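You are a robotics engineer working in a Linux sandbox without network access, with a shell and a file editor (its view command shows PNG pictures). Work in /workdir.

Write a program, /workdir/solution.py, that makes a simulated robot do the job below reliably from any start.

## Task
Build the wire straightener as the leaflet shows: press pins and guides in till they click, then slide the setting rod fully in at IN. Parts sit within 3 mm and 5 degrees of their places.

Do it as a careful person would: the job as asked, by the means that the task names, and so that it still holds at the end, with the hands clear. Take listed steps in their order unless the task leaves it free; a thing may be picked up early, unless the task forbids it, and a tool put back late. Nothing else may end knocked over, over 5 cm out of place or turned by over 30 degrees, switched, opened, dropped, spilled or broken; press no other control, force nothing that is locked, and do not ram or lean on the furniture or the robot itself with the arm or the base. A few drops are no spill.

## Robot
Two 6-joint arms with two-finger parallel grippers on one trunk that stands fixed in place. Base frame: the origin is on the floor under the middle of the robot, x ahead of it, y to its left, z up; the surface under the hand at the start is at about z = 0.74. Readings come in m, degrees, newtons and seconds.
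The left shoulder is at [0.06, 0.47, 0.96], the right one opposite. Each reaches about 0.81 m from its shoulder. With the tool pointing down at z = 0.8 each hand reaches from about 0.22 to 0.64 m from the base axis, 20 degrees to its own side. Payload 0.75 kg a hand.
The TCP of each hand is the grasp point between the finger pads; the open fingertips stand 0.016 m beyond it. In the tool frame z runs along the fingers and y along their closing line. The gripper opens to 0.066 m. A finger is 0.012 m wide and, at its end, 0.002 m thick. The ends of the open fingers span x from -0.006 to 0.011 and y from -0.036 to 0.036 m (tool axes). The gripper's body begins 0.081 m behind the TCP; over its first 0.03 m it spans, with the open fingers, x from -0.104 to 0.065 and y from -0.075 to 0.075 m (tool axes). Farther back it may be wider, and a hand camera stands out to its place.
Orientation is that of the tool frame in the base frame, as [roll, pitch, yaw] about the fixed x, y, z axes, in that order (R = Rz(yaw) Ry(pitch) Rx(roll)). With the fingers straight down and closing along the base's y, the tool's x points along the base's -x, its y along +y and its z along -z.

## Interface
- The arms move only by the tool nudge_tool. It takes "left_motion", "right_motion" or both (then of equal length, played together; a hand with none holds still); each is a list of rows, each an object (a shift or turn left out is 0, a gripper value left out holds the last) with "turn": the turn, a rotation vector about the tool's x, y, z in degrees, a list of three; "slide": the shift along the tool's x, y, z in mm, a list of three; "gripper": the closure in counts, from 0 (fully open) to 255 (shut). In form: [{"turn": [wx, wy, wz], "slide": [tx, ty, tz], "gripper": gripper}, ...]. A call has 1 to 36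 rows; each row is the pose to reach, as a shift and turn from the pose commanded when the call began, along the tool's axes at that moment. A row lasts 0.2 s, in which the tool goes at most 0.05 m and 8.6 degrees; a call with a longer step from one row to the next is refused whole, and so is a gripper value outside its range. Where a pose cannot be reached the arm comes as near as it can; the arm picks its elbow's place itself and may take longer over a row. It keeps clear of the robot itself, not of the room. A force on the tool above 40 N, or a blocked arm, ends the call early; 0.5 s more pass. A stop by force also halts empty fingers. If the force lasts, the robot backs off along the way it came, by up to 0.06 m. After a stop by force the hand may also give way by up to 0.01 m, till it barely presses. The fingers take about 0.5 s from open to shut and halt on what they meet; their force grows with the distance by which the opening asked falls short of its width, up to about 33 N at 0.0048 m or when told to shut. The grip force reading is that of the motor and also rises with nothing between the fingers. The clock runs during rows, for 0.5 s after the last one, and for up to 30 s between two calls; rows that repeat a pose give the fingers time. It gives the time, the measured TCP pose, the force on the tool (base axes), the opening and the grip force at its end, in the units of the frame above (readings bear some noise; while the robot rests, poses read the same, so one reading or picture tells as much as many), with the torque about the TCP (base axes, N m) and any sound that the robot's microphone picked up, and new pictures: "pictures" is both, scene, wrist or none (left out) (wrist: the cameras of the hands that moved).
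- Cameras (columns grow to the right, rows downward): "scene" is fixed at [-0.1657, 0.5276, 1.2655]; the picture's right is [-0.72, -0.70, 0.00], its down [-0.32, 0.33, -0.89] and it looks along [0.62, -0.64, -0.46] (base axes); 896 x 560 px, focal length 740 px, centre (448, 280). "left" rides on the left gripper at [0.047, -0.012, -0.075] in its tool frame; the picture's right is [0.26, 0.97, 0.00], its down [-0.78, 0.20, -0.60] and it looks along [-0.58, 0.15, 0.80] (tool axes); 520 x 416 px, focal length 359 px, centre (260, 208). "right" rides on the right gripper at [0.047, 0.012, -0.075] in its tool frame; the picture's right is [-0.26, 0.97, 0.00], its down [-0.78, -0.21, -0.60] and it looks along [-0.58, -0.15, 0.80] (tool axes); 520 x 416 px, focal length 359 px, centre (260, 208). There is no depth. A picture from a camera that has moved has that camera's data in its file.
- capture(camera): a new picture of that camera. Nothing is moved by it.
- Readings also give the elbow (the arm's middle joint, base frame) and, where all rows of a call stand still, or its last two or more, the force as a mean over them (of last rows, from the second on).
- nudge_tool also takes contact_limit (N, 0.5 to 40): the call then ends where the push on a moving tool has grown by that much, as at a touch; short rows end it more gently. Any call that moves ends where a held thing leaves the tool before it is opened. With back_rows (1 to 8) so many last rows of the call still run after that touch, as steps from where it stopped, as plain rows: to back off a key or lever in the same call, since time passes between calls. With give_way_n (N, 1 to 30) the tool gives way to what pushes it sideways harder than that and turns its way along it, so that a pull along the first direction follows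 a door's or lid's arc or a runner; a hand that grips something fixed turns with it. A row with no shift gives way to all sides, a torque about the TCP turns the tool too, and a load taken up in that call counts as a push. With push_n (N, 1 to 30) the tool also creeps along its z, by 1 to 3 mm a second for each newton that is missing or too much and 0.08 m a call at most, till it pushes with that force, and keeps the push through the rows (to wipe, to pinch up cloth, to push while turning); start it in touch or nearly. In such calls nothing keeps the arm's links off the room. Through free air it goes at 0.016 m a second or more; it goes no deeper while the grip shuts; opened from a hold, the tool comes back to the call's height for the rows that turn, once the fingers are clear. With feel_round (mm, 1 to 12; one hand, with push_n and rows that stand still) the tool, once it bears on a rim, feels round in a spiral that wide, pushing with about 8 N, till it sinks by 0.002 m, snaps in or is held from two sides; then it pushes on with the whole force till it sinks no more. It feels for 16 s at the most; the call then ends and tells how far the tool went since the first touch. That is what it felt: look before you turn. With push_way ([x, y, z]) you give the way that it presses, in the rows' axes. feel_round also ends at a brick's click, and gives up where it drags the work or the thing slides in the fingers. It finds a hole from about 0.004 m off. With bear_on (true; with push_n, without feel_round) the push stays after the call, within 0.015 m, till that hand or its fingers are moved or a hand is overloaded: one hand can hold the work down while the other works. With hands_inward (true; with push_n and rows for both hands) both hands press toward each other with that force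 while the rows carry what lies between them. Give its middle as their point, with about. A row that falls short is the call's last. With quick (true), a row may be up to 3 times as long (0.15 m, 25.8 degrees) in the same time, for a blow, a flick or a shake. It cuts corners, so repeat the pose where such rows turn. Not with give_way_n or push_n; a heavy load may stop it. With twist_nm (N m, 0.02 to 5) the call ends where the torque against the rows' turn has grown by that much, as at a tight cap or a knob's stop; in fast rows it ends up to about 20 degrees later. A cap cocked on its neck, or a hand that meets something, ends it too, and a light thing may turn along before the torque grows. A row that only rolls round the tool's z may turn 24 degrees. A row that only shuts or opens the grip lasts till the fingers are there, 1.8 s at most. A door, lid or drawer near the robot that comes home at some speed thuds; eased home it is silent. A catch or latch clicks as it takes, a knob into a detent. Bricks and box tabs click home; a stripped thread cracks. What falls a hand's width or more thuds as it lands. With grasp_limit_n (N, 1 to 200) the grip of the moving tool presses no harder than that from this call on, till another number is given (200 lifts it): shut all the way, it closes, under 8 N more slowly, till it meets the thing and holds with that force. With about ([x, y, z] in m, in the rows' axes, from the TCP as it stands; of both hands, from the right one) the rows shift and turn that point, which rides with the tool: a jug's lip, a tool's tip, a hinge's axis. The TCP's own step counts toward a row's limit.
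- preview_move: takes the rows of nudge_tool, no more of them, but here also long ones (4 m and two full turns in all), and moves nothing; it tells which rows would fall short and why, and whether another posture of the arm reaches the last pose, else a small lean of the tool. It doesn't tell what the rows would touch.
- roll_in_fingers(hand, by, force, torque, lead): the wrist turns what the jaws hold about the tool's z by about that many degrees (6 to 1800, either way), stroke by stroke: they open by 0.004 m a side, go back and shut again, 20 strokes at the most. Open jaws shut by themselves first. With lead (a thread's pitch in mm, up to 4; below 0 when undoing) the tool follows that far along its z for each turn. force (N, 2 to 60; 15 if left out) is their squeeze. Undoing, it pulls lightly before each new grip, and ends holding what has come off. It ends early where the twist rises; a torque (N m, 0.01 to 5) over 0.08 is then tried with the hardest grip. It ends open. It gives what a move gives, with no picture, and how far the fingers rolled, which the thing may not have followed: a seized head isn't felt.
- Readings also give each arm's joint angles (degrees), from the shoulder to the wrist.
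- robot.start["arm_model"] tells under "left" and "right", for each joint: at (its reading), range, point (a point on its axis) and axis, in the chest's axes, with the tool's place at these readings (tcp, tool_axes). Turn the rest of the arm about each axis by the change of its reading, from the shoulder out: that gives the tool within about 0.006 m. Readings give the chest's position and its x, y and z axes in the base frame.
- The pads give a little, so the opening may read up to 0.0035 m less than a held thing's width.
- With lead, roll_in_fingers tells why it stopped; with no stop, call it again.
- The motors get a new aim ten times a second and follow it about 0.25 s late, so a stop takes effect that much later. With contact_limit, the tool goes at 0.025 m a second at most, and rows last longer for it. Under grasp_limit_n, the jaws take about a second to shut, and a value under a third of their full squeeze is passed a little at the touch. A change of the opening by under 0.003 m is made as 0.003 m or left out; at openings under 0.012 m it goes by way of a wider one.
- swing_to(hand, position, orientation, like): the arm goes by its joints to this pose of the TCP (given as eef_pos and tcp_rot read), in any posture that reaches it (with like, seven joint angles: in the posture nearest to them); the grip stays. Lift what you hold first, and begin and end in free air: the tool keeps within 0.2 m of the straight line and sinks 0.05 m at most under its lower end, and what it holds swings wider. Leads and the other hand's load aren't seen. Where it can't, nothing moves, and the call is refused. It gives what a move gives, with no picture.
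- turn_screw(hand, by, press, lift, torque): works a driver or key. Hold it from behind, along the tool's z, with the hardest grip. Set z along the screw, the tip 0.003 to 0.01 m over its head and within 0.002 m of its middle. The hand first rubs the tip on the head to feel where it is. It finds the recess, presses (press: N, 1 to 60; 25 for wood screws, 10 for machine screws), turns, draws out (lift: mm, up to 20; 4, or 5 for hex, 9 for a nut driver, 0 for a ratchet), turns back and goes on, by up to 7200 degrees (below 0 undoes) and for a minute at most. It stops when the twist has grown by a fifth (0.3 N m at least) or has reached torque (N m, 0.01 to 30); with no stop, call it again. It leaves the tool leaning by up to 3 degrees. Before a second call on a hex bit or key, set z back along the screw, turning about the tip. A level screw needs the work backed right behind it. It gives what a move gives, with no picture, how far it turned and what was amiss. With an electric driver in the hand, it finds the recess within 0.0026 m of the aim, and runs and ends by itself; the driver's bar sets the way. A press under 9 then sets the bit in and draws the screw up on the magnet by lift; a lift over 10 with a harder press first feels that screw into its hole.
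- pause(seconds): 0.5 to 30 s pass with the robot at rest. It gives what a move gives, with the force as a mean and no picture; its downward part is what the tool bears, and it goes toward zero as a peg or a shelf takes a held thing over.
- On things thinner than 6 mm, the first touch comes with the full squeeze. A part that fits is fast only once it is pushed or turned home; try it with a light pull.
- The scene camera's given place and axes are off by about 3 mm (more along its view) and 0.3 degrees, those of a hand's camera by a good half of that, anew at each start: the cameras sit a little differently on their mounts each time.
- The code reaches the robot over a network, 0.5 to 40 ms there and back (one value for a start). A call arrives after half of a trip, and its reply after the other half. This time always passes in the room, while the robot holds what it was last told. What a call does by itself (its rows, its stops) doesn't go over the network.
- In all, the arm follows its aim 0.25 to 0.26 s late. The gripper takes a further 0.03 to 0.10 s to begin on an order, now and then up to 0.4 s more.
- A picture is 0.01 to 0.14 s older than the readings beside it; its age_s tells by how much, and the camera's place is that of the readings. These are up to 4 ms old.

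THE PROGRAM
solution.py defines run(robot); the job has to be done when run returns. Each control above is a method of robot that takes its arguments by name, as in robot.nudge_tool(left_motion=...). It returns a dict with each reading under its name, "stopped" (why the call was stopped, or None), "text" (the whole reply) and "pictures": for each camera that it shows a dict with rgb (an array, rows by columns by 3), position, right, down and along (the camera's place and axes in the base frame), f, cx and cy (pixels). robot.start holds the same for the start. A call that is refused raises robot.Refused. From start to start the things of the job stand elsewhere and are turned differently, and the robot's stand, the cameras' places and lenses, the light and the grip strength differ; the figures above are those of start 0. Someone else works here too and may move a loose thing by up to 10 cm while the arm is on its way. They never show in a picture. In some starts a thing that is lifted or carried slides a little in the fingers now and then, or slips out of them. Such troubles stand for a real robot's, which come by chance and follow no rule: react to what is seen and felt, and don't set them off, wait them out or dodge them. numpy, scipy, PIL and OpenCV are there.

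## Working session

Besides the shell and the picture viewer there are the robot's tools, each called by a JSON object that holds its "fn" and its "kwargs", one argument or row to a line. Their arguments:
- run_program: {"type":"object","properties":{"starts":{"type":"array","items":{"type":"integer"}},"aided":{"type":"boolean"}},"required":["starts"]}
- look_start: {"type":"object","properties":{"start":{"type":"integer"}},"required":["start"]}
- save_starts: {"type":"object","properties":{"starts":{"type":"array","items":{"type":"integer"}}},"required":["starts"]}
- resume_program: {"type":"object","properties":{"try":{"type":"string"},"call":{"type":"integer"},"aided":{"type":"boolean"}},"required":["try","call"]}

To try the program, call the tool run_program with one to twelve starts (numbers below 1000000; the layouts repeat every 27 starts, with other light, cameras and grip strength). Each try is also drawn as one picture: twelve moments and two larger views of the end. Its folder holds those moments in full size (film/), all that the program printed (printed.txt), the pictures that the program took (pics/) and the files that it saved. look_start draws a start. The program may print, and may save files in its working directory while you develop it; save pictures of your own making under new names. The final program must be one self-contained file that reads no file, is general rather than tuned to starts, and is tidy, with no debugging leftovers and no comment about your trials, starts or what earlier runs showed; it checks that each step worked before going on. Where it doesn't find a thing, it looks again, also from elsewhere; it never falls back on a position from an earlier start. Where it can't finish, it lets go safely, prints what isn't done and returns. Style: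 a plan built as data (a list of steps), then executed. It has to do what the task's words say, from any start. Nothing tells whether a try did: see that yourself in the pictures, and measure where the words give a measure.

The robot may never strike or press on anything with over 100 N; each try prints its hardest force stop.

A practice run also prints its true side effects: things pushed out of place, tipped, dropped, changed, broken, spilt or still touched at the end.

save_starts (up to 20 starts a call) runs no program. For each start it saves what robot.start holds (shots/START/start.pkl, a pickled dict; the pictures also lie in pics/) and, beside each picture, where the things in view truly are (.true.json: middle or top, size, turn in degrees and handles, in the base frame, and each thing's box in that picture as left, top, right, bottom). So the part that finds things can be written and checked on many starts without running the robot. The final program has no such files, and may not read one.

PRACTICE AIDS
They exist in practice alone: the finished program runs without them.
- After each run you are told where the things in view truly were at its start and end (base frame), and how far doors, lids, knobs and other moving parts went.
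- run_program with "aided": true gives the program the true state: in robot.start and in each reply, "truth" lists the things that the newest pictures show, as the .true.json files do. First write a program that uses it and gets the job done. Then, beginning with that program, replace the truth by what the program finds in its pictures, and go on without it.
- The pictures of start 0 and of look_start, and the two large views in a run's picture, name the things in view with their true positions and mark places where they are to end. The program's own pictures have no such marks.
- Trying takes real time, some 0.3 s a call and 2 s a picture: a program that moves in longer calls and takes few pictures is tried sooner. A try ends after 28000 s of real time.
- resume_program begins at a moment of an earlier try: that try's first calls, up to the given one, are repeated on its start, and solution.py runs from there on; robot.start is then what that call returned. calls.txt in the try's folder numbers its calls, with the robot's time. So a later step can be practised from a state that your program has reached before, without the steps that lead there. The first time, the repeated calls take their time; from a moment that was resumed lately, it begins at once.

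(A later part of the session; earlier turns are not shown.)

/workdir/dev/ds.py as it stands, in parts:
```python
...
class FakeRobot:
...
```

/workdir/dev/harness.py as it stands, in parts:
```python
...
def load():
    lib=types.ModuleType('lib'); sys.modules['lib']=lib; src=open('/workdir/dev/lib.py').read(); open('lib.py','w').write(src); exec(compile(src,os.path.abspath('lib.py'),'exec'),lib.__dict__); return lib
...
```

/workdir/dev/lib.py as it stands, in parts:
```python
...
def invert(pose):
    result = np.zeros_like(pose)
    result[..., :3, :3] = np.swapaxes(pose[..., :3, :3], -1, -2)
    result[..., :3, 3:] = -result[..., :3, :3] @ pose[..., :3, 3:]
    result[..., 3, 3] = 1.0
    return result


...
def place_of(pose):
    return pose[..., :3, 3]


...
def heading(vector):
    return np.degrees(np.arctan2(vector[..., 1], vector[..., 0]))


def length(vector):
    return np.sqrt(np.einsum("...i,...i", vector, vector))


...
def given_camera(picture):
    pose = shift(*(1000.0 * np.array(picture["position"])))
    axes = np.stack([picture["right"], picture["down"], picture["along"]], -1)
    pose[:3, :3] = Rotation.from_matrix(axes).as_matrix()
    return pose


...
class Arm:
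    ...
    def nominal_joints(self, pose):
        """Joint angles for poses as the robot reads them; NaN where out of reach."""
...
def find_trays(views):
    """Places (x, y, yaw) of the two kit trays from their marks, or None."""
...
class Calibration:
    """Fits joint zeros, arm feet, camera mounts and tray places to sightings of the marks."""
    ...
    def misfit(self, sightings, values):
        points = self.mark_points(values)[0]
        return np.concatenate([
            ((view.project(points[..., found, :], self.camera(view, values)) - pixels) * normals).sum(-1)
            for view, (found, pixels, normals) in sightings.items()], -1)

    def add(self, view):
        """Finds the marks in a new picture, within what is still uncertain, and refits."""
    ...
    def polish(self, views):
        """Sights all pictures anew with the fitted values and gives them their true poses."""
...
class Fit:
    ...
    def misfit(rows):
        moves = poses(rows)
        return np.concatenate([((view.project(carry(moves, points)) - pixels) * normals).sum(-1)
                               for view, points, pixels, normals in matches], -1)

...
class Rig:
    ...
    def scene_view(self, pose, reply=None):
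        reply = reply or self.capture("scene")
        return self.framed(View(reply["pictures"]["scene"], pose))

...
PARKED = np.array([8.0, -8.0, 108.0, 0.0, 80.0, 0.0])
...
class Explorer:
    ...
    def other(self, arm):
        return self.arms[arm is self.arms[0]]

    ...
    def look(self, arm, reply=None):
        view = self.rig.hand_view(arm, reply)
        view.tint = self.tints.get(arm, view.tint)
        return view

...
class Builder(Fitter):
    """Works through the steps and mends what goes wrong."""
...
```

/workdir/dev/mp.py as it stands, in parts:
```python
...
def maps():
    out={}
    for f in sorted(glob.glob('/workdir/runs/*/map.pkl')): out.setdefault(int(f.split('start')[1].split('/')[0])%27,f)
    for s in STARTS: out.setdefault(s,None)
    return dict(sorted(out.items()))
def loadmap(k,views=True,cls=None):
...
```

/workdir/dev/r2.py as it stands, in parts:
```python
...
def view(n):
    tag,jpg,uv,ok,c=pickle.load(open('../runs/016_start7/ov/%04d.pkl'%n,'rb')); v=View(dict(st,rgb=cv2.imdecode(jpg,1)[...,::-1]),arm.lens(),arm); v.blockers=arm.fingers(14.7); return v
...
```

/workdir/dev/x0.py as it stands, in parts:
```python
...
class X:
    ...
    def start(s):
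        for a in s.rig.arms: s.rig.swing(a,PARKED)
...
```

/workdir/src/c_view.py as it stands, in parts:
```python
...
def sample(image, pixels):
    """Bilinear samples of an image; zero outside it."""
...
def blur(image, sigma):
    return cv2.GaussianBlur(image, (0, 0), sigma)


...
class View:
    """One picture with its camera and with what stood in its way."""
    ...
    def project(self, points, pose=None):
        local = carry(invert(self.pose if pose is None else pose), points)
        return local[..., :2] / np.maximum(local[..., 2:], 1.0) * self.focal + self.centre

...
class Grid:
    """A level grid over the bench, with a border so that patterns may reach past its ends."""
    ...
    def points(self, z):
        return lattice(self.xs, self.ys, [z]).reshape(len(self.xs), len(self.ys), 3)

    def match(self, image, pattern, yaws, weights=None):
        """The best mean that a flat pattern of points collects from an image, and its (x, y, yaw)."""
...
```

View /workdir/runs/027_start1071/film.png

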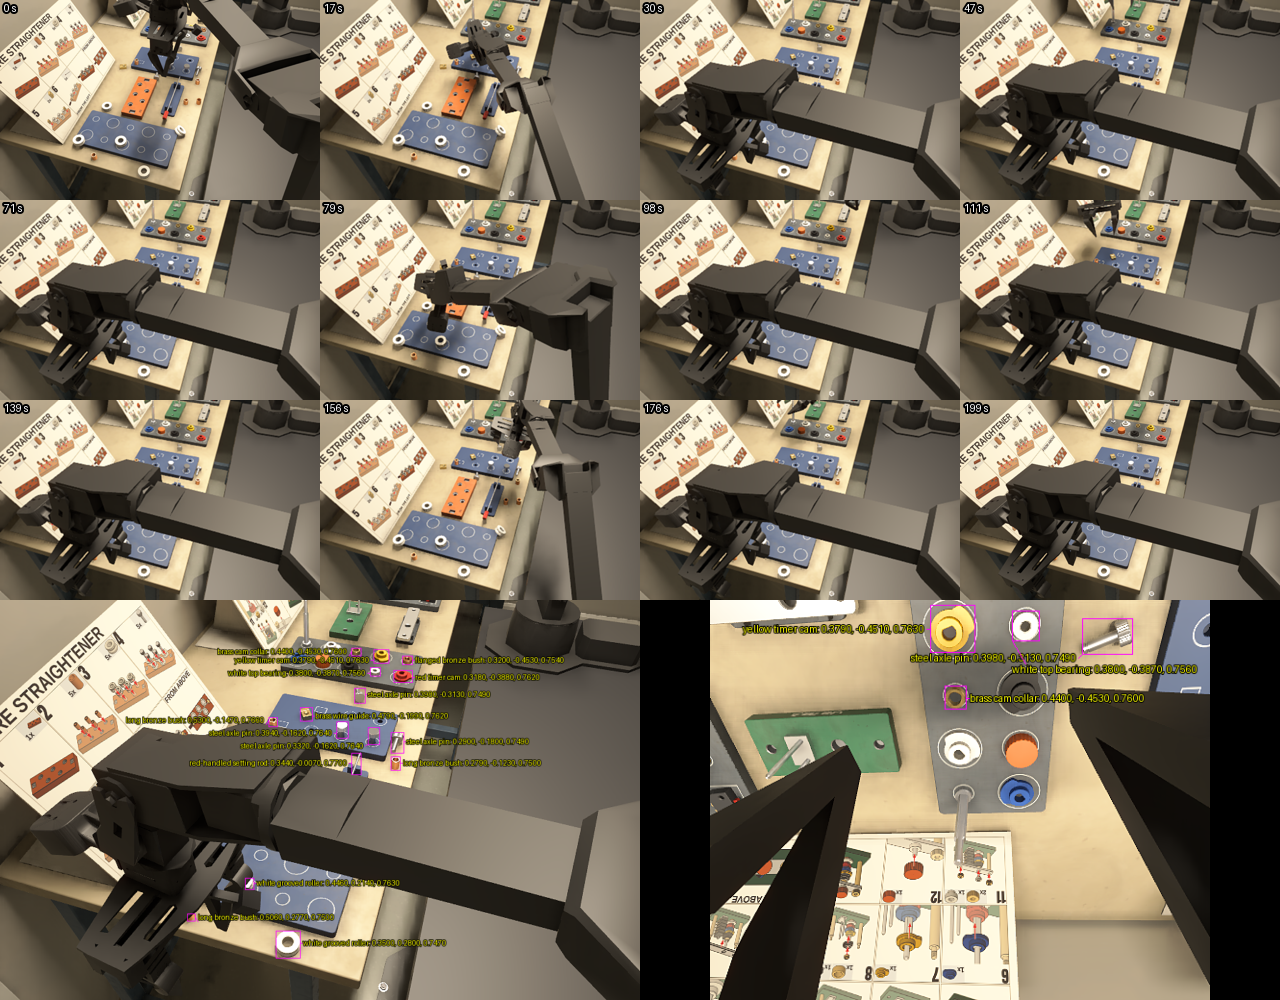

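```bash
cd /workdir && cat src/d_calib.py; sed -n 1,76p dev/harness.py; ls runs/027_start1071 runs/027_start1071/pics | head -60; cat runs/027_start1071/pics/$(ls runs/027_start1071/pics | grep json | sed -n 6p)
```

```text
# ------------------------------------------------------------------ calibration

TRAY_TOP = BENCH + 16.0
TRAY_SIZES = ((150.0, 66.0), (124.0, 66.0))
PIN_SOCKETS = [(62.0 * i, 33.0 * j) for i, j in ((0.5, 1), (-0.5, 1), (-1.5, 1), (-0.5, -1), (-1.5, -1))]
TRAY_MARKS = (
    np.vstack([circle(60 * i, 33 * j, 0, 19.23 if (i % 2 == 0) == (j > 0) else 10.18, 24)
               for i in range(-2, 3) for j in (-1, 1)]),
    np.vstack([circle(x, y, 0, 13.2, 24) for x, y in PIN_SOCKETS]
              + [rectangle(62 * i, 33 * j, 0, 11.3, 8.25, 4) for i, j in ((1.5, 1), (0.5, -1))]))


def find_trays(views):
    """Places (x, y, yaw) of the two kit trays from their marks, or None."""
    grid = Grid((200.0, 750.0), (-560.0, 560.0), 2.5, 170.0)
    plane = grid.points(TRAY_TOP)
    lines = np.max([sample(view.marks, view.project(plane)) for view in views], 0)
    lines = blur(np.minimum(lines, 0.4), 1.0)
    lines -= blur(lines, 3.5)
    matches = [grid.match(lines, marks[::2], np.arange(-40.0, 40.1, 2.0)) for marks in TRAY_MARKS]
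    if min(score for score, _ in matches) < 0.015:
        return None
    return np.array([place for _, place in matches])


class Calibration:
    """Fits joint zeros, arm feet, camera mounts and tray places to sightings of the marks."""

    SPREAD = np.concatenate([ERROR_SPREAD, ERROR_SPREAD, [3, 3, 3, 0.3, 0.3, 0.3], [4, 4, 2] * 2])

    def __init__(self, arms, scene_pose, trays):
        self.arms, self.given_scene, self.rough_trays = arms, scene_pose, trays
        self.values = np.zeros(len(self.SPREAD))
        self.covariance = np.diag(self.SPREAD ** 2.0)
        self.sightings = {}

    def tray_poses(self, values=None):
        values = self.values if values is None else values
        places = self.rough_trays + values[..., 42:].reshape(values.shape[:-1] + (2, 3))
        return flat_pose(places[..., 0], places[..., 1], TRAY_TOP, places[..., 2])

    def scene_pose(self, values=None):
        return self.given_scene @ twist((self.values if values is None else values)[..., 36:42])

    def camera(self, view, values):
        if view.arm is None:
            return self.scene_pose(values)
        first = 18 * self.arms.index(view.arm)
        return view.arm.camera(view.joints, values[..., first:first + 18])

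    def mark_points(self, values):
        trays = self.tray_poses(values)
        pairs = [posed(trays[..., k, :, :], marks) for k, marks in enumerate(TRAY_MARKS)]
        return tuple(np.concatenate(arrays, -2) for arrays in zip(*pairs))

    def sight(self, view, values, reach):
        """The marks found within `reach` pixels of where these values put them."""
        pixels, normals = view.normals(*self.mark_points(values), self.camera(view, values))
        offsets = np.arange(-reach, reach + 0.1, 0.5)
        profiles = sample(view.marks, pixels[:, None] + offsets[:, None] * normals[:, None])
        offset, height = crest(cv2.GaussianBlur(profiles, (7, 1), 1.5), offsets)
        found = height > 0.15
        return found, (pixels + offset[:, None] * normals)[found], normals[found]

    def misfit(self, sightings, values):
        points = self.mark_points(values)[0]
        return np.concatenate([
            ((view.project(points[..., found, :], self.camera(view, values)) - pixels) * normals).sum(-1)
            for view, (found, pixels, normals) in sightings.items()], -1)

    def add(self, view):
        """Finds the marks in a new picture, within what is still uncertain, and refits."""
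        root = 2.0 * np.linalg.cholesky(self.covariance)
        draws = np.random.default_rng(0).normal(size=(1500, len(self.values))) * 0.6
        draws[:300] *= np.linspace(0, 1, 300)[:, None]
        guesses = self.values + draws @ root.T
        points = self.mark_points(self.values)[0][::2]
        scores = sample(blur(view.marks, 3.0), view.project(points, self.camera(view, guesses))).sum(1)
        best, sighting = 40, None
        for draw in draws[np.argsort(-scores)[:4]]:
            for reach in (10, 6, 3, 2.5):
                seen = {view: self.sight(view, self.values + root @ draw, reach)}
                draw, _, misfit = solve(lambda rows: self.misfit(seen, self.values + rows @ root.T),
                                        np.ones(len(draw)), draw, reach / 5, 2)
            if (abs(misfit) < 0.5).sum() > best:
                best, sighting = (abs(misfit) < 0.5).sum(), seen
                start = self.values + root @ draw
        if sighting is not None:
            self.sightings.update(sighting)
            self.refit(start, 2)
        return sighting is not None

    def refit(self, start, rounds):
        self.values, self.covariance, misfit = solve(
            lambda rows: self.misfit(self.sightings, rows), self.SPREAD, start, 0.5, rounds)
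        for k, arm in enumerate(self.arms):
            arm.errors = self.values[18 * k:18 * k + 18]
        return misfit

    def polish(self, views):
        """Sights all pictures anew with the fitted values and gives them their true poses."""
        self.sightings = {view: self.sight(view, self.values, 2.5) for view in views}
        misfit = self.refit(self.values, 4)
        for view in views:
            view.pose = self.camera(view, self.values)
        return np.median(abs(misfit))
"""Development wrapper: logs, overlays, state dumps and resuming."""
import sys,pickle,time,traceback,os,types,shutil,glob
def load():
    lib=types.ModuleType('lib'); sys.modules['lib']=lib; src=open('/workdir/dev/lib.py').read(); open('lib.py','w').write(src); exec(compile(src,os.path.abspath('lib.py'),'exec'),lib.__dict__); return lib
class GiveUp(Exception): pass
def allseats(L): return L.BUSHES+L.ROLLERS+L.PINS+L.GUIDES+[L.WIRE_PATH]
class Proxy:
    def __init__(s,robot,st,start=None): s.r=robot; s.st=st; s.start=start or robot.start; s.Refused=robot.Refused
    def __getattr__(s,name):
        f=getattr(s.r,name)
        def g(**a):
            r=f(**a); s.st.count+=1
            for l in r.get('text','').split('\n'):
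                if l.startswith('heard') or 'out of reach' in l or 'short' in l: print('      [%s]'%l[:200],file=s.st.f)
            if r.get('stopped'): print('      [STOPPED %s]'%r['stopped'][:200],file=s.st.f)
            return r
        return g
def state(L,b):
    S=allseats(L); sc=b.scene; fit=list(sc.fitted.values())
    return dict(errors=[a.errors for a in b.arms],commands=[a.command for a in b.arms],sure=[a.reckoned for a in b.arms],joints=[a.joints for a in b.arms],tints=[b.tints.get(a) for a in b.arms+[None]],
      things=[(t.model.name,t.pose) for t in sc.things() if t not in fit],fitted=[(S.index(k),t.pose) for k,t in sc.fitted.items()],done=[S.index(k) for k in sc.seated],clicks=b.rig.clicks,scene_pose=b.calibration.scene_pose())
def restore(L,b,d):
    S=allseats(L); M={m.name:m for m in list(L.KIT)+[L.STATION,L.LEAFLET,L.STAND,L.BED]}
    sc=b.scene=L.Scene(L.np.array([P for n,P in d['things'] if n=='tray']))
    for n,P in d['things']:
        if n in('station','leaflet','stand','bed'): setattr(sc,n,L.Thing(M[n],P))
        elif n!='tray': sc.loose.append(L.Thing(M[n],P))
    sc.fitted={S[k]:L.Thing(S[k].model,P) for k,P in d['fitted']}; sc.seated={S[k] for k in d['done']}; b.done=set(L.PLAN[:1]); b.rig.clicks=d.get('clicks',0)
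    for a,e,c,s,q in zip(b.arms,d['errors'],d['commands'],d['sure'],d['joints']): a.errors,a.command,a.reckoned,a.joints=e,c,99,q
    b.tints=dict(zip(b.arms+[None],d['tints'])); b.calibration=types.SimpleNamespace(scene_pose=lambda:d['scene_pose'])
def attach(L,robot,cls=None):
    np,cv2=L.np,L.cv2; f=open('log.txt','w'); calls=[]; n=[0]; os.makedirs('ov',exist_ok=True); st=types.SimpleNamespace(b=None,calls=calls,f=f,count=0,points={})
    L.LOG.append(lambda *a:print(*(('%.2f'%x if isinstance(x,float) else x) for x in a),file=f,flush=True))
    def show(tag,views,model,pose,others):
        for view in views:
            e=L.sighted(model,pose,view,others); uv,nn=view.normals(*L.posed(pose,e))
            if len(e): off,cl=view.edge_search(uv,nn,1.5)
            else: off=cl=np.zeros(0)
            n[0]+=1; pickle.dump((tag,cv2.imencode('.jpg',view.rgb[...,::-1],[1,95])[1],uv,(cl>.25)&(abs(off)<1),view.project(L.place_of(pose)[None])[0],
                dict(cam=view.pose,f=view.focal,c=view.centre,pose=pose,model=getattr(model,'name','assembly'),joints=view.joints,hand=view.arm and view.arm.hand,opening=view.arm and view.arm.opening,blockers=[(s.corners.astype('f4'),s.planes.astype('f4')) for s in view.blockers])),open('ov/%04d.pkl'%n[0],'wb'))
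            print('      #%d c%d'%(n[0],st.count),file=f)
    L.SHOW.append(show); play=L.Rig.play
    def play2(self,arm,commands,opening=None,picture=False):
        q0=arm.joints.copy()
        try: return play(self,arm,commands,opening,picture)
        finally:
            r=self.reply; J=arm.jacobian(arm.joints); F=np.array(r[arm.hand+'_ft_force']); T=np.array(r[arm.hand+'_ft_torque'])
            calls.append((arm.hand,sys._getframe(1).f_code.co_name,sys._getframe(2).f_code.co_name,q0,np.array(commands)[-3:],arm.joints.copy(),J[:3].T@F*np.degrees(.001)+J[3:].T@T,F,bool(st.b and st.b.hold),st.count))
    L.Rig.play=play2
    start=None; found=None
    if robot.start['time_s']>1:
        for p in sorted(glob.glob('/workdir/runs/*/points.pkl')):
            for k,d in pickle.load(open(p,'rb')).items():
                if abs(d['time']-robot.start['time_s'])<15 and max(abs(np.subtract(robot.start[h+'_eef_pos'],d['eef'][h])).max() for h in('left','right'))<3e-4: found=(p,k,d)
        start=pickle.load(open(found[2]['origin'],'rb'))['start']; st.count=found[1]; print('RESUMED',found[:2],file=f)
    b=st.b=(cls or L.Builder)(Proxy(robot,st,start)); mb=b.map_bench; st.origin=None
    if found: restore(L,b,found[2]); b.rig.note(robot.start); b.rig.clicks=found[2].get('clicks',0); st.origin=found[2]['origin']; b.done|=set(L.PLAN[:2])
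    def m(views):
        b.scene=mb(views); dump(L,b,views,'map.pkl'); L.log('MAP missing',[b.scene.missing(m) for m in L.KIT],'bed',b.scene.bed.place,L.heading(b.scene.bed.pose[:3,0])); return b.scene
    b.map_bench=m
    def checkpoint(b,goal):
        if b.scene and not b.hold:
            S=allseats(L); r=b.rig.reply; print('POINT c%d t%.0f'%(st.count,r['time_s']),(goal.model.name,S.index(goal)) if goal in S else '','done',len(b.scene.seated),file=f,flush=True)
            st.points[st.count]=dict(state(L,b),time=r['time_s'],eef={h:r[h+'_eef_pos'] for h in('left','right')},origin=st.origin); pickle.dump(st.points,open('points.pkl','wb'))
    L.CHECKPOINT=checkpoint; rec=b.recover; st.setbacks=0; t0=robot.start['time_s']
    def recover(*a):
        st.setbacks+=1
        st.msgs=getattr(st,'msgs',[])+[str(a[0].args[0])[:30]]
        if len(st.msgs)>3 and len(set(st.msgs[-4:]))==1: raise GiveUp
        if st.setbacks>st.most or b.rig.reply['time_s']-t0>st.limit: raise GiveUp
        return rec(*a)
    b.recover=recover; st.most,st.limit=12,2000
    if not found:
        os.makedirs('/workdir/dbg/starts',exist_ok=True); st.origin='/workdir/dbg/starts/%d_%d.pkl'%(time.time(),abs(hash(tuple(robot.start['left_eef_pos'])))%10**8)
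        pickle.dump(dict(start={k:v for k,v in robot.start.items() if k!='truth'}),open(st.origin,'wb'))
    return st
runs/027_start1071:
calls.pkl
calls.txt
film
film.png
lib.py
log.txt
ov
pics
printed.txt
solution.py

runs/027_start1071/pics:
000_left.json
000_left.png
000_right.json
000_right.png
000_scene.json
000_scene.png
003_scene.json
003_scene.png
004_left.json
004_left.png
005_left.json
005_left.png
007_left.json
007_left.png
008_left.json
008_left.png
009_left.json
009_left.png
011_left.json
011_left.png
012_left.json
012_left.png
013_left.json
013_left.png
015_left.json
015_left.png
019_right.json
019_right.png
020_right.json
020_right.png
022_right.json
022_right.png
023_right.json
023_right.png
025_right.json
025_right.png
026_right.json
026_right.png
027_right.json
027_right.png
029_right.json
029_right.png
030_right.json
030_right.png
033_right.json
033_right.png
039_scene.json
{"position": [0.436, 0.142, 0.9991], "right": [-0.9381, -0.3435, 0.0447], "down": [-0.3433, 0.905, -0.2511], "along": [0.0458, -0.251, -0.9669], "f": 358.8, "cx": 260.0, "cy": 208.0, "age_s": 0.051}
```

```bash
cd /workdir/dev && export OMP_NUM_THREADS=1 && cat > cr.py <<'E'
"""replay a run's survey from its pictures"""
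from mp import *
import json,os
from PIL import Image
def pic(f):
    d=json.load(open(f[:-4]+'.json')); d['rgb']=np.array(Image.open(f).convert('RGB')); return d
def start_of(d):
    if os.path.exists(d+'/map.pkl'): return pickle.load(open(d+'/map.pkl','rb'))['start']
    im=pic(d+'/pics/000_left.png')
    n=int(d.split('start')[-1])
    for f in [f'/workdir/shots/{n}/start.pkl']*os.path.exists(f'/workdir/shots/{n}/start.pkl')+sorted(glob.glob('/workdir/dbg/starts/*.pkl'))[::-1]:
        s=pickle.load(open(f,'rb')); s=s.get('start',s)
        if np.allclose(s['pictures']['left']['position'],im['position'],atol=2e-4) and np.allclose(s['pictures']['scene']['position'],pic(d+'/pics/000_scene.png')['position'],atol=2e-4): return s
def tour(run,lo=1,hi=36):
    d=sorted(glob.glob('/workdir/runs/%s*'%run))[0]; b=Builder(FakeRobot(start_of(d))); V=list(b.first_views)
    for a in b.arms: a.joints=PARKED.copy()
    for f in sorted(glob.glob(d+'/pics/*.png')):
        n,c=os.path.basename(f)[:-4].split('_')[:2]
        if not lo<=int(n)<=hi: continue
        p=pic(f)
        if c=='scene': V.append(b.rig.scene_view(b.camera,dict(pictures={c:p})))
        else:
            arm=b.arms[c=='right']; b.other(arm).joints=PARKED.copy(); arm.joints=arm.nominal_joints(given_camera(p)@invert(arm.mount)); V.append(b.look(arm,dict(pictures={c:p})))
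    return b,V
def calib(b,V,say=True):
    trays=find_trays([v for v in V if v.arm is None]); c=Calibration(b.arms,b.camera,trays)
    if say: print('trays',trays.ravel())
    used=[]
    for v in V:
        ok=c.add(v); used+=[v]*ok
        if say: print('  ',v.arm and v.arm.hand,ok,ok and int(c.sightings[v][0].sum()),ok and '%.2f'%np.median(abs(c.misfit({v:c.sightings[v]},c.values))))
    m=c.polish(V)
    print('polish %.3f'%m,[sum(v.arm is a for v in used) for a in b.arms],' '.join('%d/%.2f'%(c.sightings[v][0].sum(),np.median(abs(c.misfit({v:c.sightings[v]},c.values))) if c.sightings[v][0].any() else 0) for v in V))
    if say: print(c.values/c.SPREAD)
    return c
if __name__=='__main__':
    np.set_printoptions(precision=1,suppress=True,linewidth=200)
    b,V=tour(sys.argv[1],*map(int,sys.argv[2:])); calib(b,V)
E
python cr.py 027_start1071 1 36; ls ../runs/027_start1071/pics/*.png | xargs -n1 basename | tr '\n' ' '
```

```text
000_left.png 000_right.png 000_scene.png 003_scene.png 004_left.png 005_left.png 007_left.png 008_left.png 009_left.png 011_left.png 012_left.png 013_left.png 015_left.png 019_right.png 020_right.png 022_right.png 023_right.png 025_right.png 026_right.png 027_right.png 029_right.png 030_right.png 033_right.png 039_scene.png 040_left.png 041_left.png 043_left.png 044_left.png 045_left.png 046_left.png 048_left.png 049_left.png 050_left.png 054_right.png 056_right.png 057_right.png 059_right.png 060_right.png 061_right.png 063_right.png 064_right.png 065_right.png 068_right.png 074_scene.png 075_left.png 076_left.png 077_left.png 079_left.png 080_left.png 081_left.png 082_left.png 083_left.png 085_left.png 087_left.png 090_right.png 091_right.png 092_right.png 093_right.png 095_right.png 096_right.png 097_right.png 098_right.png 100_right.png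 102_right.png Traceback (most recent call last):
  File "/workdir/dev/cr.py", line 38, in <module>
    b,V=tour(sys.argv[1],*map(int,sys.argv[2:])); calib(b,V)
             ^^^
NameError: name 'sys' is not defined. Did you forget to import 'sys'?
```

```bash
cd /workdir/dev && export OMP_NUM_THREADS=1 && sed -i 's/^import json,os/import json,os,sys/' cr.py && python cr.py 027_start1071 1 36
```

```text
trays [ 452.5 -197.5    2.   422.5 -195.     0. ]
   None True 60 0.25
   left False False False
   right True 109 0.09
   None True 111 0.17
   left False False False
   left False False False
   left False False False
   left False False False
   left False False False
   left True 66 0.10
   left False False False
   left False False False
   left True 138 0.07
   right False False False
   right False False False
   right False False False
   right False False False
   right False False False
   right True 69 0.11
   right False False False
   right False False False
   right True 127 0.07
   right True 74 0.07
polish 0.096 [2, 4] 62/0.21 0/0.00 109/0.08 110/0.14 0/0.00 0/0.00 0/0.00 7/0.09 18/0.32 65/0.09 0/0.00 3/0.18 136/0.07 0/0.00 0/0.00 0/0.00 21/0.21 17/0.30 68/0.11 17/0.43 0/0.00 127/0.08 74/0.07
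[ 1.2  0.1  1.  -1.5  0.4  0.6  0.2 -0.4  0.1  1.1 -1.1 -0.9 -0.5  0.1 -0.1 -0.6 -0.6 -0.4  1.6  0.1 -0.2 -1.2  0.5 -0.4 -0.1  0.5 -0.2 -0.3 -0.2  0.9  0.4  0.6 -0.5 -0.3  0.1 -0.1 -0.1 -0.   1.6
 -0.  -0.1 -0.1 -0.7  1.  -0.   0.   0.3  0.2]
```

```bash
cd /workdir/dev && export OMP_NUM_THREADS=1 && grep -n "class Grid" -A42 ../src/c_view.py; sed -n 1,75p ../src/c_view.py; cat > t1.py <<'E'
from cr import *
np.set_printoptions(precision=1,suppress=True,linewidth=200)
for k in maps():
    b,_=loadmap(k,False,Builder); T=[t.pose for t in b.scene.trays]; print(k,place_of(T[0])[:2],place_of(T[1])[:2],'%.1f %.1f'%(heading(T[0][:3,0]),heading(T[1][:3,0])),place_of(T[0]-T[1])[:2],end=' || ' if k%2==0 else '\n')
b,V=tour('027_start1071',1,3)
grid = Grid((200.0, 750.0), (-560.0, 560.0), 2.5, 170.0); plane = grid.points(TRAY_TOP)
ims=[sample(v.marks,v.project(plane)) for v in V if v.arm is None]
cv2.imwrite('../dbg/a.png',np.hstack([np.clip(i*600,0,255).astype('u1') for i in ims]))
E
python t1.py
```

```text
148:class Grid:
149-    """A level grid over the bench, with a border so that patterns may reach past its ends."""
150-
151-    def __init__(self, xs, ys, step, border):
152-        self.step, self.border = step, int(border / step) + 1
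153-        margin = self.border * step
154-        self.xs, self.ys = (np.arange(low - margin, high + margin, step) for low, high in (xs, ys))
155-
156-    def points(self, z):
157-        return lattice(self.xs, self.ys, [z]).reshape(len(self.xs), len(self.ys), 3)
158-
159-    def match(self, image, pattern, yaws, weights=None):
160-        """The best mean that a flat pattern of points collects from an image, and its (x, y, yaw)."""
161-        weights = np.ones(len(pattern)) if weights is None else weights
162-        rows, columns = np.array(image.shape) - 2 * self.border
163-        best = (-np.inf, None)
164-        for yaw in yaws:
165-            cells = np.rint(carry(turn(Z, yaw), pattern[:, :3])[:, :2] / self.step).astype(int)
166-            total = np.zeros((rows, columns), np.float32)
167-            for (i, j), weight in zip(cells + self.border, weights / len(pattern)):
168-                cv2.scaleAdd(image[i:i + rows, j:j + columns], weight, total, total)
169-            i, j = np.unravel_index(total.argmax(), total.shape)
170-            if total[i, j] > best[0]:
171-                best = (total[i, j], (self.xs[i + self.border], self.ys[j + self.border], yaw))
172-        return best
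173-
174-
175-def doubled(directions):
176-    """Unit vectors at twice the angle, which are the same for opposite directions."""
177-    x, y = directions[..., 0], directions[..., 1]
178-    return np.stack([x * x - y * y, 2 * x * y], -1)
179-
180-
181-def crest(profiles, offsets, liking=None):
182-    """Place and height of the highest crest in each profile; height zero where there is none."""
183-    inner = profiles[:, 1:-1]
184-    crests = np.where((inner >= profiles[:, :-2]) & (inner > profiles[:, 2:]), inner, 0.0)
185-    best = (crests if liking is None else crests * liking[1:-1]).argmax(1)
186-    rows = np.arange(len(profiles))
187-    before, top, after = (profiles[rows, best + k] for k in range(3))
188-    between = 0.5 * (before - after) / np.minimum(before - 2 * top + after, -1e-9)
189-    return offsets[best + 1] + np.clip(between, -1, 1) * (offsets[1] - offsets[0]), crests[rows, best]
190-


# ------------------------------------------------------------------ pictures

# Colours against that of the bench: warmth, greenness and the spreads of both.
PAINTS = {"bench": (0.0, 0.0, 0.06, 0.014), "blue": (-0.62, -0.048, 0.11, 0.016),
          "orange": (0.75, -0.14, 0.28, 0.026), "bronze": (0.5, -0.075, 0.25, 0.03),
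          "brass": (0.35, 0.05, 0.25, 0.026), "plain": (-0.27, -0.02, 0.12, 0.02),
          "red": (1.0, -0.6, 0.4, 0.2)}
PAINT_NUMBERS = {paint: number for number, paint in enumerate(PAINTS, 1)}


def sample(image, pixels):
    """Bilinear samples of an image; zero outside it."""
    count = pixels.size // 2
    flat = np.zeros((count + 1024 - count % 1024, 2), np.float32)
    flat[:count] = pixels.reshape(-1, 2)
    values = cv2.remap(image, flat.reshape(-1, 1024, 2), None, cv2.INTER_LINEAR)
    return values.reshape(len(flat), -1)[:count].reshape(pixels.shape[:-1] + image.shape[2:])


def blur(image, sigma):
    return cv2.GaussianBlur(image, (0, 0), sigma)


def grain(tones):
    """Edges as vectors at twice their angle, about one long whatever their contrast."""
    across, down = (cv2.Sobel(tones, -1, *order, scale=0.125) for order in ((1, 0), (0, 1)))
    xx, yy, xy = (cv2.transform(a * b, np.ones((1, 3))) for a, b in
                  ((across, across), (down, down), (across, down)))
    scale = 0.5 * (xx + yy) + 0.5 * cv2.dilate(xx + yy, np.ones((3, 3), np.uint8)) + 0.02 ** 2
    return cv2.merge([(xx - yy) / scale, 2 * xy / scale])


class View:
    """One picture with its camera and with what stood in its way."""

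    def __init__(self, picture, pose, arm=None):
        self.rgb = np.ascontiguousarray(picture["rgb"])
        self.focal = float(picture["f"])
        self.centre = np.array([picture["cx"], picture["cy"]]) - 0.5
        self.size = np.array(self.rgb.shape[1::-1])
        self.pose = pose
        self.arm = arm
        self.joints = None if arm is None else arm.joints.copy()
        self.blockers = []
        self.tint = np.zeros(2)

    @property
    def eye(self):
        return place_of(self.pose)

    def shifted(self, correction):
        """The same picture with its camera moved."""
        view = copy(self)
        view.pose, view.blockers = correction @ self.pose, [solid.at(correction) for solid in self.blockers]
        return view

    def project(self, points, pose=None):
        local = carry(invert(self.pose if pose is None else pose), points)
        return local[..., :2] / np.maximum(local[..., 2:], 1.0) * self.focal + self.centre

    def shows(self, points, others=(), border=3):
        """Which points lie in the picture with nothing in front of them."""
        pixels = self.project(points)
        seen = ((pixels > border) & (pixels < self.size - 1 - border)).all(-1)
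        if not seen.any():
            return seen
        middle = points[seen].mean(0)
        extent = length(points[seen] - middle).max()
        ray = self.eye - middle
        for solids, grow in ((self.blockers, 0.7), (others, -0.3)):
            for solid in solids:
                along = np.clip((solid.centre - middle) @ ray / (ray @ ray), 0, 1)
                if length(solid.centre - middle - along * ray) < solid.radius + extent + 1:
0 [487.7 183.2] [ 476.8 -200.4] -0.0 -2.3 [ 10.9 383.6] || 1 [490.8 131.2] [ 474.8 -248.7] -0.1 -0.2 [ 16.  379.8]
2 [437.  135.8] [ 423.  -244.5] 0.1 0.2 [ 14.  380.3] || 3 [491.1 235.2] [ 477.5 -145.1] 0.2 0.2 [ 13.6 380.3]
4 [491.  130.4] [ 475.7 -249.6] -0.1 -0.0 [ 15.3 380. ] || 5 [496.4  83.8] [ 469.4 -295.7] -1.1 -0.3 [ 27.  379.5]
6 [486.5 235.8] [ 504.4 -171.6] -0.1 -9.8 [-17.9 407.5] || 7 [457.2 353.5] [471.4 -48.6] 3.0 -0.1 [-14.2 402.1]
8 [440.8 178.1] [ 425.1 -202.1] -0.2 -0.1 [ 15.8 380.2] || 9 [487.6 185.4] [ 473.3 -195.3] 0.1 0.2 [ 14.3 380.6]
10 [489.6 232.6] [ 492.  -180.8] -0.1 10.8 [ -2.3 413.4] || 11 [478.3 142.3] [ 490.  -246.7] -3.0 -0.6 [-11.7 388.9]
12 [490.2 243.1] [ 518.3 -169.2] 0.1 -6.4 [-28.1 412.3] || 13 [440.5 181.7] [ 425.7 -198.8] -0.1 0.0 [ 14.8 380.4]
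14 [486.6 185.2] [ 470.4 -195.3] -0.2 -0.1 [ 16.3 380.5] || 15 [495.2 135. ] [ 478.6 -245. ] -0.3 -0.2 [ 16.6 380. ]
16 [487.9 183.6] [ 473.4 -196.6] 0.1 0.1 [ 14.5 380.2] || 17 [489.9 330.5] [474.6 -50.1] -0.0 -0.1 [ 15.3 380.6]
18 [434.8 183.2] [ 420.9 -196.3] 0.1 0.1 [ 13.9 379.5] || 19 [486.8 239.6] [ 472.7 -140.8] 0.1 0.1 [ 14.1 380.4]
20 [488.2  33.6] [ 473.4 -346.4] 0.1 -0.0 [ 14.8 380.1] || 21 [450.7 206.4] [ 423.7 -190.8] -1.9 0.3 [ 27.1 397.1]
22 [493.3 179.7] [ 477.7 -200.2] -0.2 -0.1 [ 15.6 380. ] || 23 [490.2 134.2] [ 512.  -279.7] 0.1 -2.6 [-21.8 413.9]
24 [489.3 189.7] [ 475.3 -190.6] 0.1 0.2 [ 13.9 380.3] || 25 [504.1 228.7] [ 502.9 -192.8] -0.6 -7.1 [  1.2 421.5]
26 [440.  236.5] [ 425.7 -143.5] 0.2 0.1 [ 14.2 380. ] || 
```

View /workdir/runs/027_start1071/pics/003_scene.png

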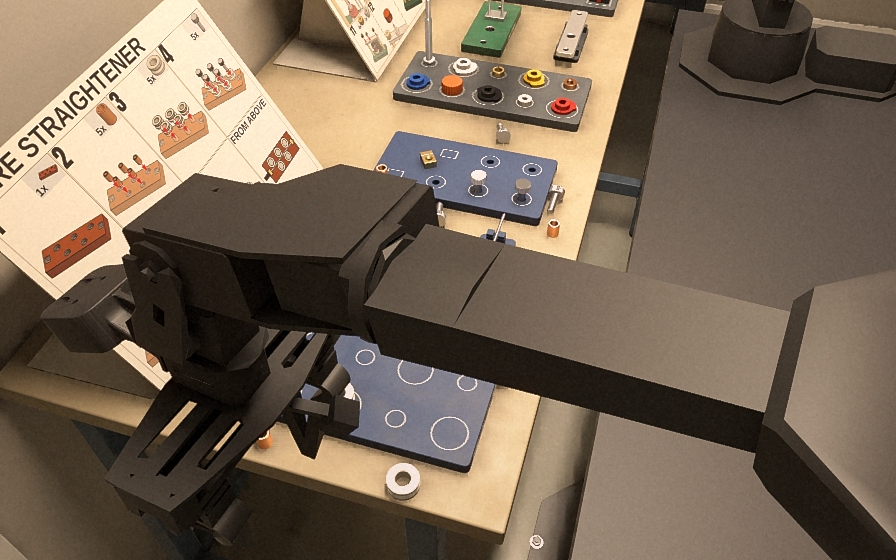

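```bash
cd /workdir/dev && export OMP_NUM_THREADS=1 && cat > t2.py <<'E'
from cr import *
np.set_printoptions(precision=3,suppress=True,linewidth=200)
grid = Grid((200.0, 750.0), (-560.0, 560.0), 2.5, 170.0); plane = grid.points(TRAY_TOP)
M=maps(); out=[]
for d in sorted(glob.glob('/workdir/runs/02[2-7]_*'))[int(sys.argv[1])::2]:
    fs=sorted(glob.glob(d+'/pics/00[03]_scene.png'))
    if len(fs)<2: continue
    b,_=loadmap(int(d.split('start')[-1])%27,False,Builder); T=np.array([t.place for t in b.scene.trays])
    V=[View(p,given_camera(p)) for p in map(pic,fs)]
    lines = np.max([sample(view.marks, view.project(plane)) for view in V], 0)
    lines = blur(np.minimum(lines, 0.4), 1.0); lines -= blur(lines, 3.5); s=''
    for k,marks in enumerate(TRAY_MARKS):
        near=length(plane-T[k])<170; far=length(plane-T[k])>110
        a=grid.match(lines*near,marks[::2],np.arange(-40.,40.1,2)); c=grid.match(lines*far,marks[::2],np.arange(-40.,40.1,2))
        o=grid.match(lines*far*(length(plane-T[1-k])>150),marks[::2],np.arange(-40.,40.1,2))
        s+=' | %.3f err %2.0f other %.3f %.3f (%4.0f %4.0f)'%(a[0],length(np.subtract(a[1][:2],T[k,:2])),c[0],o[0],*o[1][:2])
    print(d.split('/')[-1],s,flush=True)
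E
(python t2.py 0 > ../dbg/t2a.txt & python t2.py 1 > ../dbg/t2b.txt; wait); cat ../dbg/t2[ab].txt | sort -k3 | head -16;  cat ../dbg/t2[ab].txt | sort -k3 | tail -3; echo; cat ../dbg/t2[ab].txt | sort -t'|' -k3 | head -6; grep -n "def marks" -A14 ../src/c_view.py; grep -n "^PARKED" -A4 ../src/*.py
```

```text
027_start1071  | 0.009 err 123 other 0.020 0.014 ( 445 -338) | 0.066 err  2 other 0.015 0.015 ( 512 -382)
026_start1052  | 0.082 err  8 other 0.028 0.028 ( 445  242) | 0.104 err  4 other 0.034 0.018 ( 395   10)
023_start125  | 0.093 err 12 other 0.031 0.031 ( 490  342) | 0.082 err 15 other 0.030 0.017 ( 525 -275)
023_start111  | 0.095 err  4 other 0.028 0.028 ( 488  238) | 0.084 err  8 other 0.030 0.019 ( 632 -375)
027_start1069  | 0.097 err  2 other 0.035 0.035 ( 490  182) | 0.114 err  6 other 0.029 0.017 ( 378 -108)
027_start1055  | 0.098 err  6 other 0.039 0.039 ( 440  135) | 0.117 err  2 other 0.034 0.017 ( 345  -62)
022_start23  | 0.099 err  3 other 0.041 0.041 ( 492  132) | 0.111 err  1 other 0.027 0.015 ( 402  -82)
023_start109  | 0.102 err  4 other 0.035 0.035 ( 492  128) | 0.115 err  7 other 0.032 0.016 ( 605 -412)
027_start1068  | 0.102 err  9 other 0.048 0.048 ( 488  140) | 0.125 err  8 other 0.032 0.019 ( 408  -42)
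025_start1009  | 0.103 err  5 other 0.034 0.034 ( 490  238) | 0.071 err  6 other 0.030 0.012 ( 705 -385)
025_start1003  | 0.103 err  8 other 0.029 0.029 ( 485  135) | 0.111 err  7 other 0.031 0.016 ( 560 -430)
027_start1077  | 0.103 err 10 other 0.025 0.025 ( 488  180) | 0.092 err  7 other 0.044 0.016 ( 420    5)
026_start1031  | 0.104 err  9 other 0.035 0.035 ( 505   82) | 0.106 err  9 other 0.034 0.015 ( 635 -462)
023_start110  | 0.106 err  7 other 0.040 0.040 ( 440  130) | 0.125 err  5 other 0.029 0.016 ( 655 -432)
022_start24  | 0.107 err  1 other 0.030 0.030 ( 490  190) | 0.104 err  2 other 0.037 0.015 ( 665 -475)
023_start118  | 0.107 err  2 other 0.037 0.037 ( 488  232) | 0.111 err  4 other 0.034 0.016 ( 602 -388)
022_start15  | 0.139 err  2 other 0.046 0.046 ( 498  135) | 0.139 err  1 other 0.048 0.015 ( 428 -100)
025_start1008  | 0.143 err 10 other 0.052 0.052 ( 485  195) | 0.120 err  8 other 0.045 0.017 ( 470 -188)
022_start21  | 0.146 err  4 other 0.051 0.051 ( 452  208) | 0.110 err  1 other 0.041 0.015 ( 365   20)

027_start1071  | 0.009 err 123 other 0.020 0.014 ( 445 -338) | 0.066 err  2 other 0.015 0.015 ( 512 -382)
025_start1009  | 0.103 err  5 other 0.034 0.034 ( 490  238) | 0.071 err  6 other 0.030 0.012 ( 705 -385)
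023_start125  | 0.093 err 12 other 0.031 0.031 ( 490  342) | 0.082 err 15 other 0.030 0.017 ( 525 -275)
023_start111  | 0.095 err  4 other 0.028 0.028 ( 488  238) | 0.084 err  8 other 0.030 0.019 ( 632 -375)
026_start1039  | 0.115 err  2 other 0.032 0.032 ( 442  182) | 0.088 err  2 other 0.038 0.013 ( 370  -38)
027_start1056  | 0.118 err  9 other 0.037 0.037 ( 482  238) | 0.089 err 10 other 0.046 0.013 ( 468 -145)
86:    def marks(self):
87-        """How much each pixel looks like a thin white line on blue."""
88-        smooth = blur(self.rgb.astype(np.float32), 0.8)
89-        ground = cv2.morphologyEx(smooth, cv2.MORPH_OPEN, np.ones((7, 7), np.uint8))
90-        blue = (ground[..., 2] + 5) > 1.15 * (ground[..., 0] + 5)
91-        return np.minimum(np.log((smooth[..., 0] + 8) / (ground[..., 0] + 8)), 0.8) * blue
92-
93-    @cached_property
94-    def tones(self):
95-        """Brightness and two colour contrasts, which shade changes little."""
96-        red, green, blue = cv2.split(cv2.log(blur(self.rgb.astype(np.float32), 0.7) + 20.0))
97-        return cv2.merge([(red + green + blue) / 3, blur(2 * (red - blue), 0.6), blur(2 * green - red - blue, 0.6)])
98-
99-    @cached_property
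100-    def hues(self):
../src/g_survey.py:5:PARKED = np.array([8.0, -8.0, 108.0, 0.0, 80.0, 0.0])
../src/g_survey.py-6-
../src/g_survey.py-7-
../src/g_survey.py-8-def parked(arm):
../src/g_survey.py-9-    return abs(arm.joints - PARKED).max() < 5.0
```

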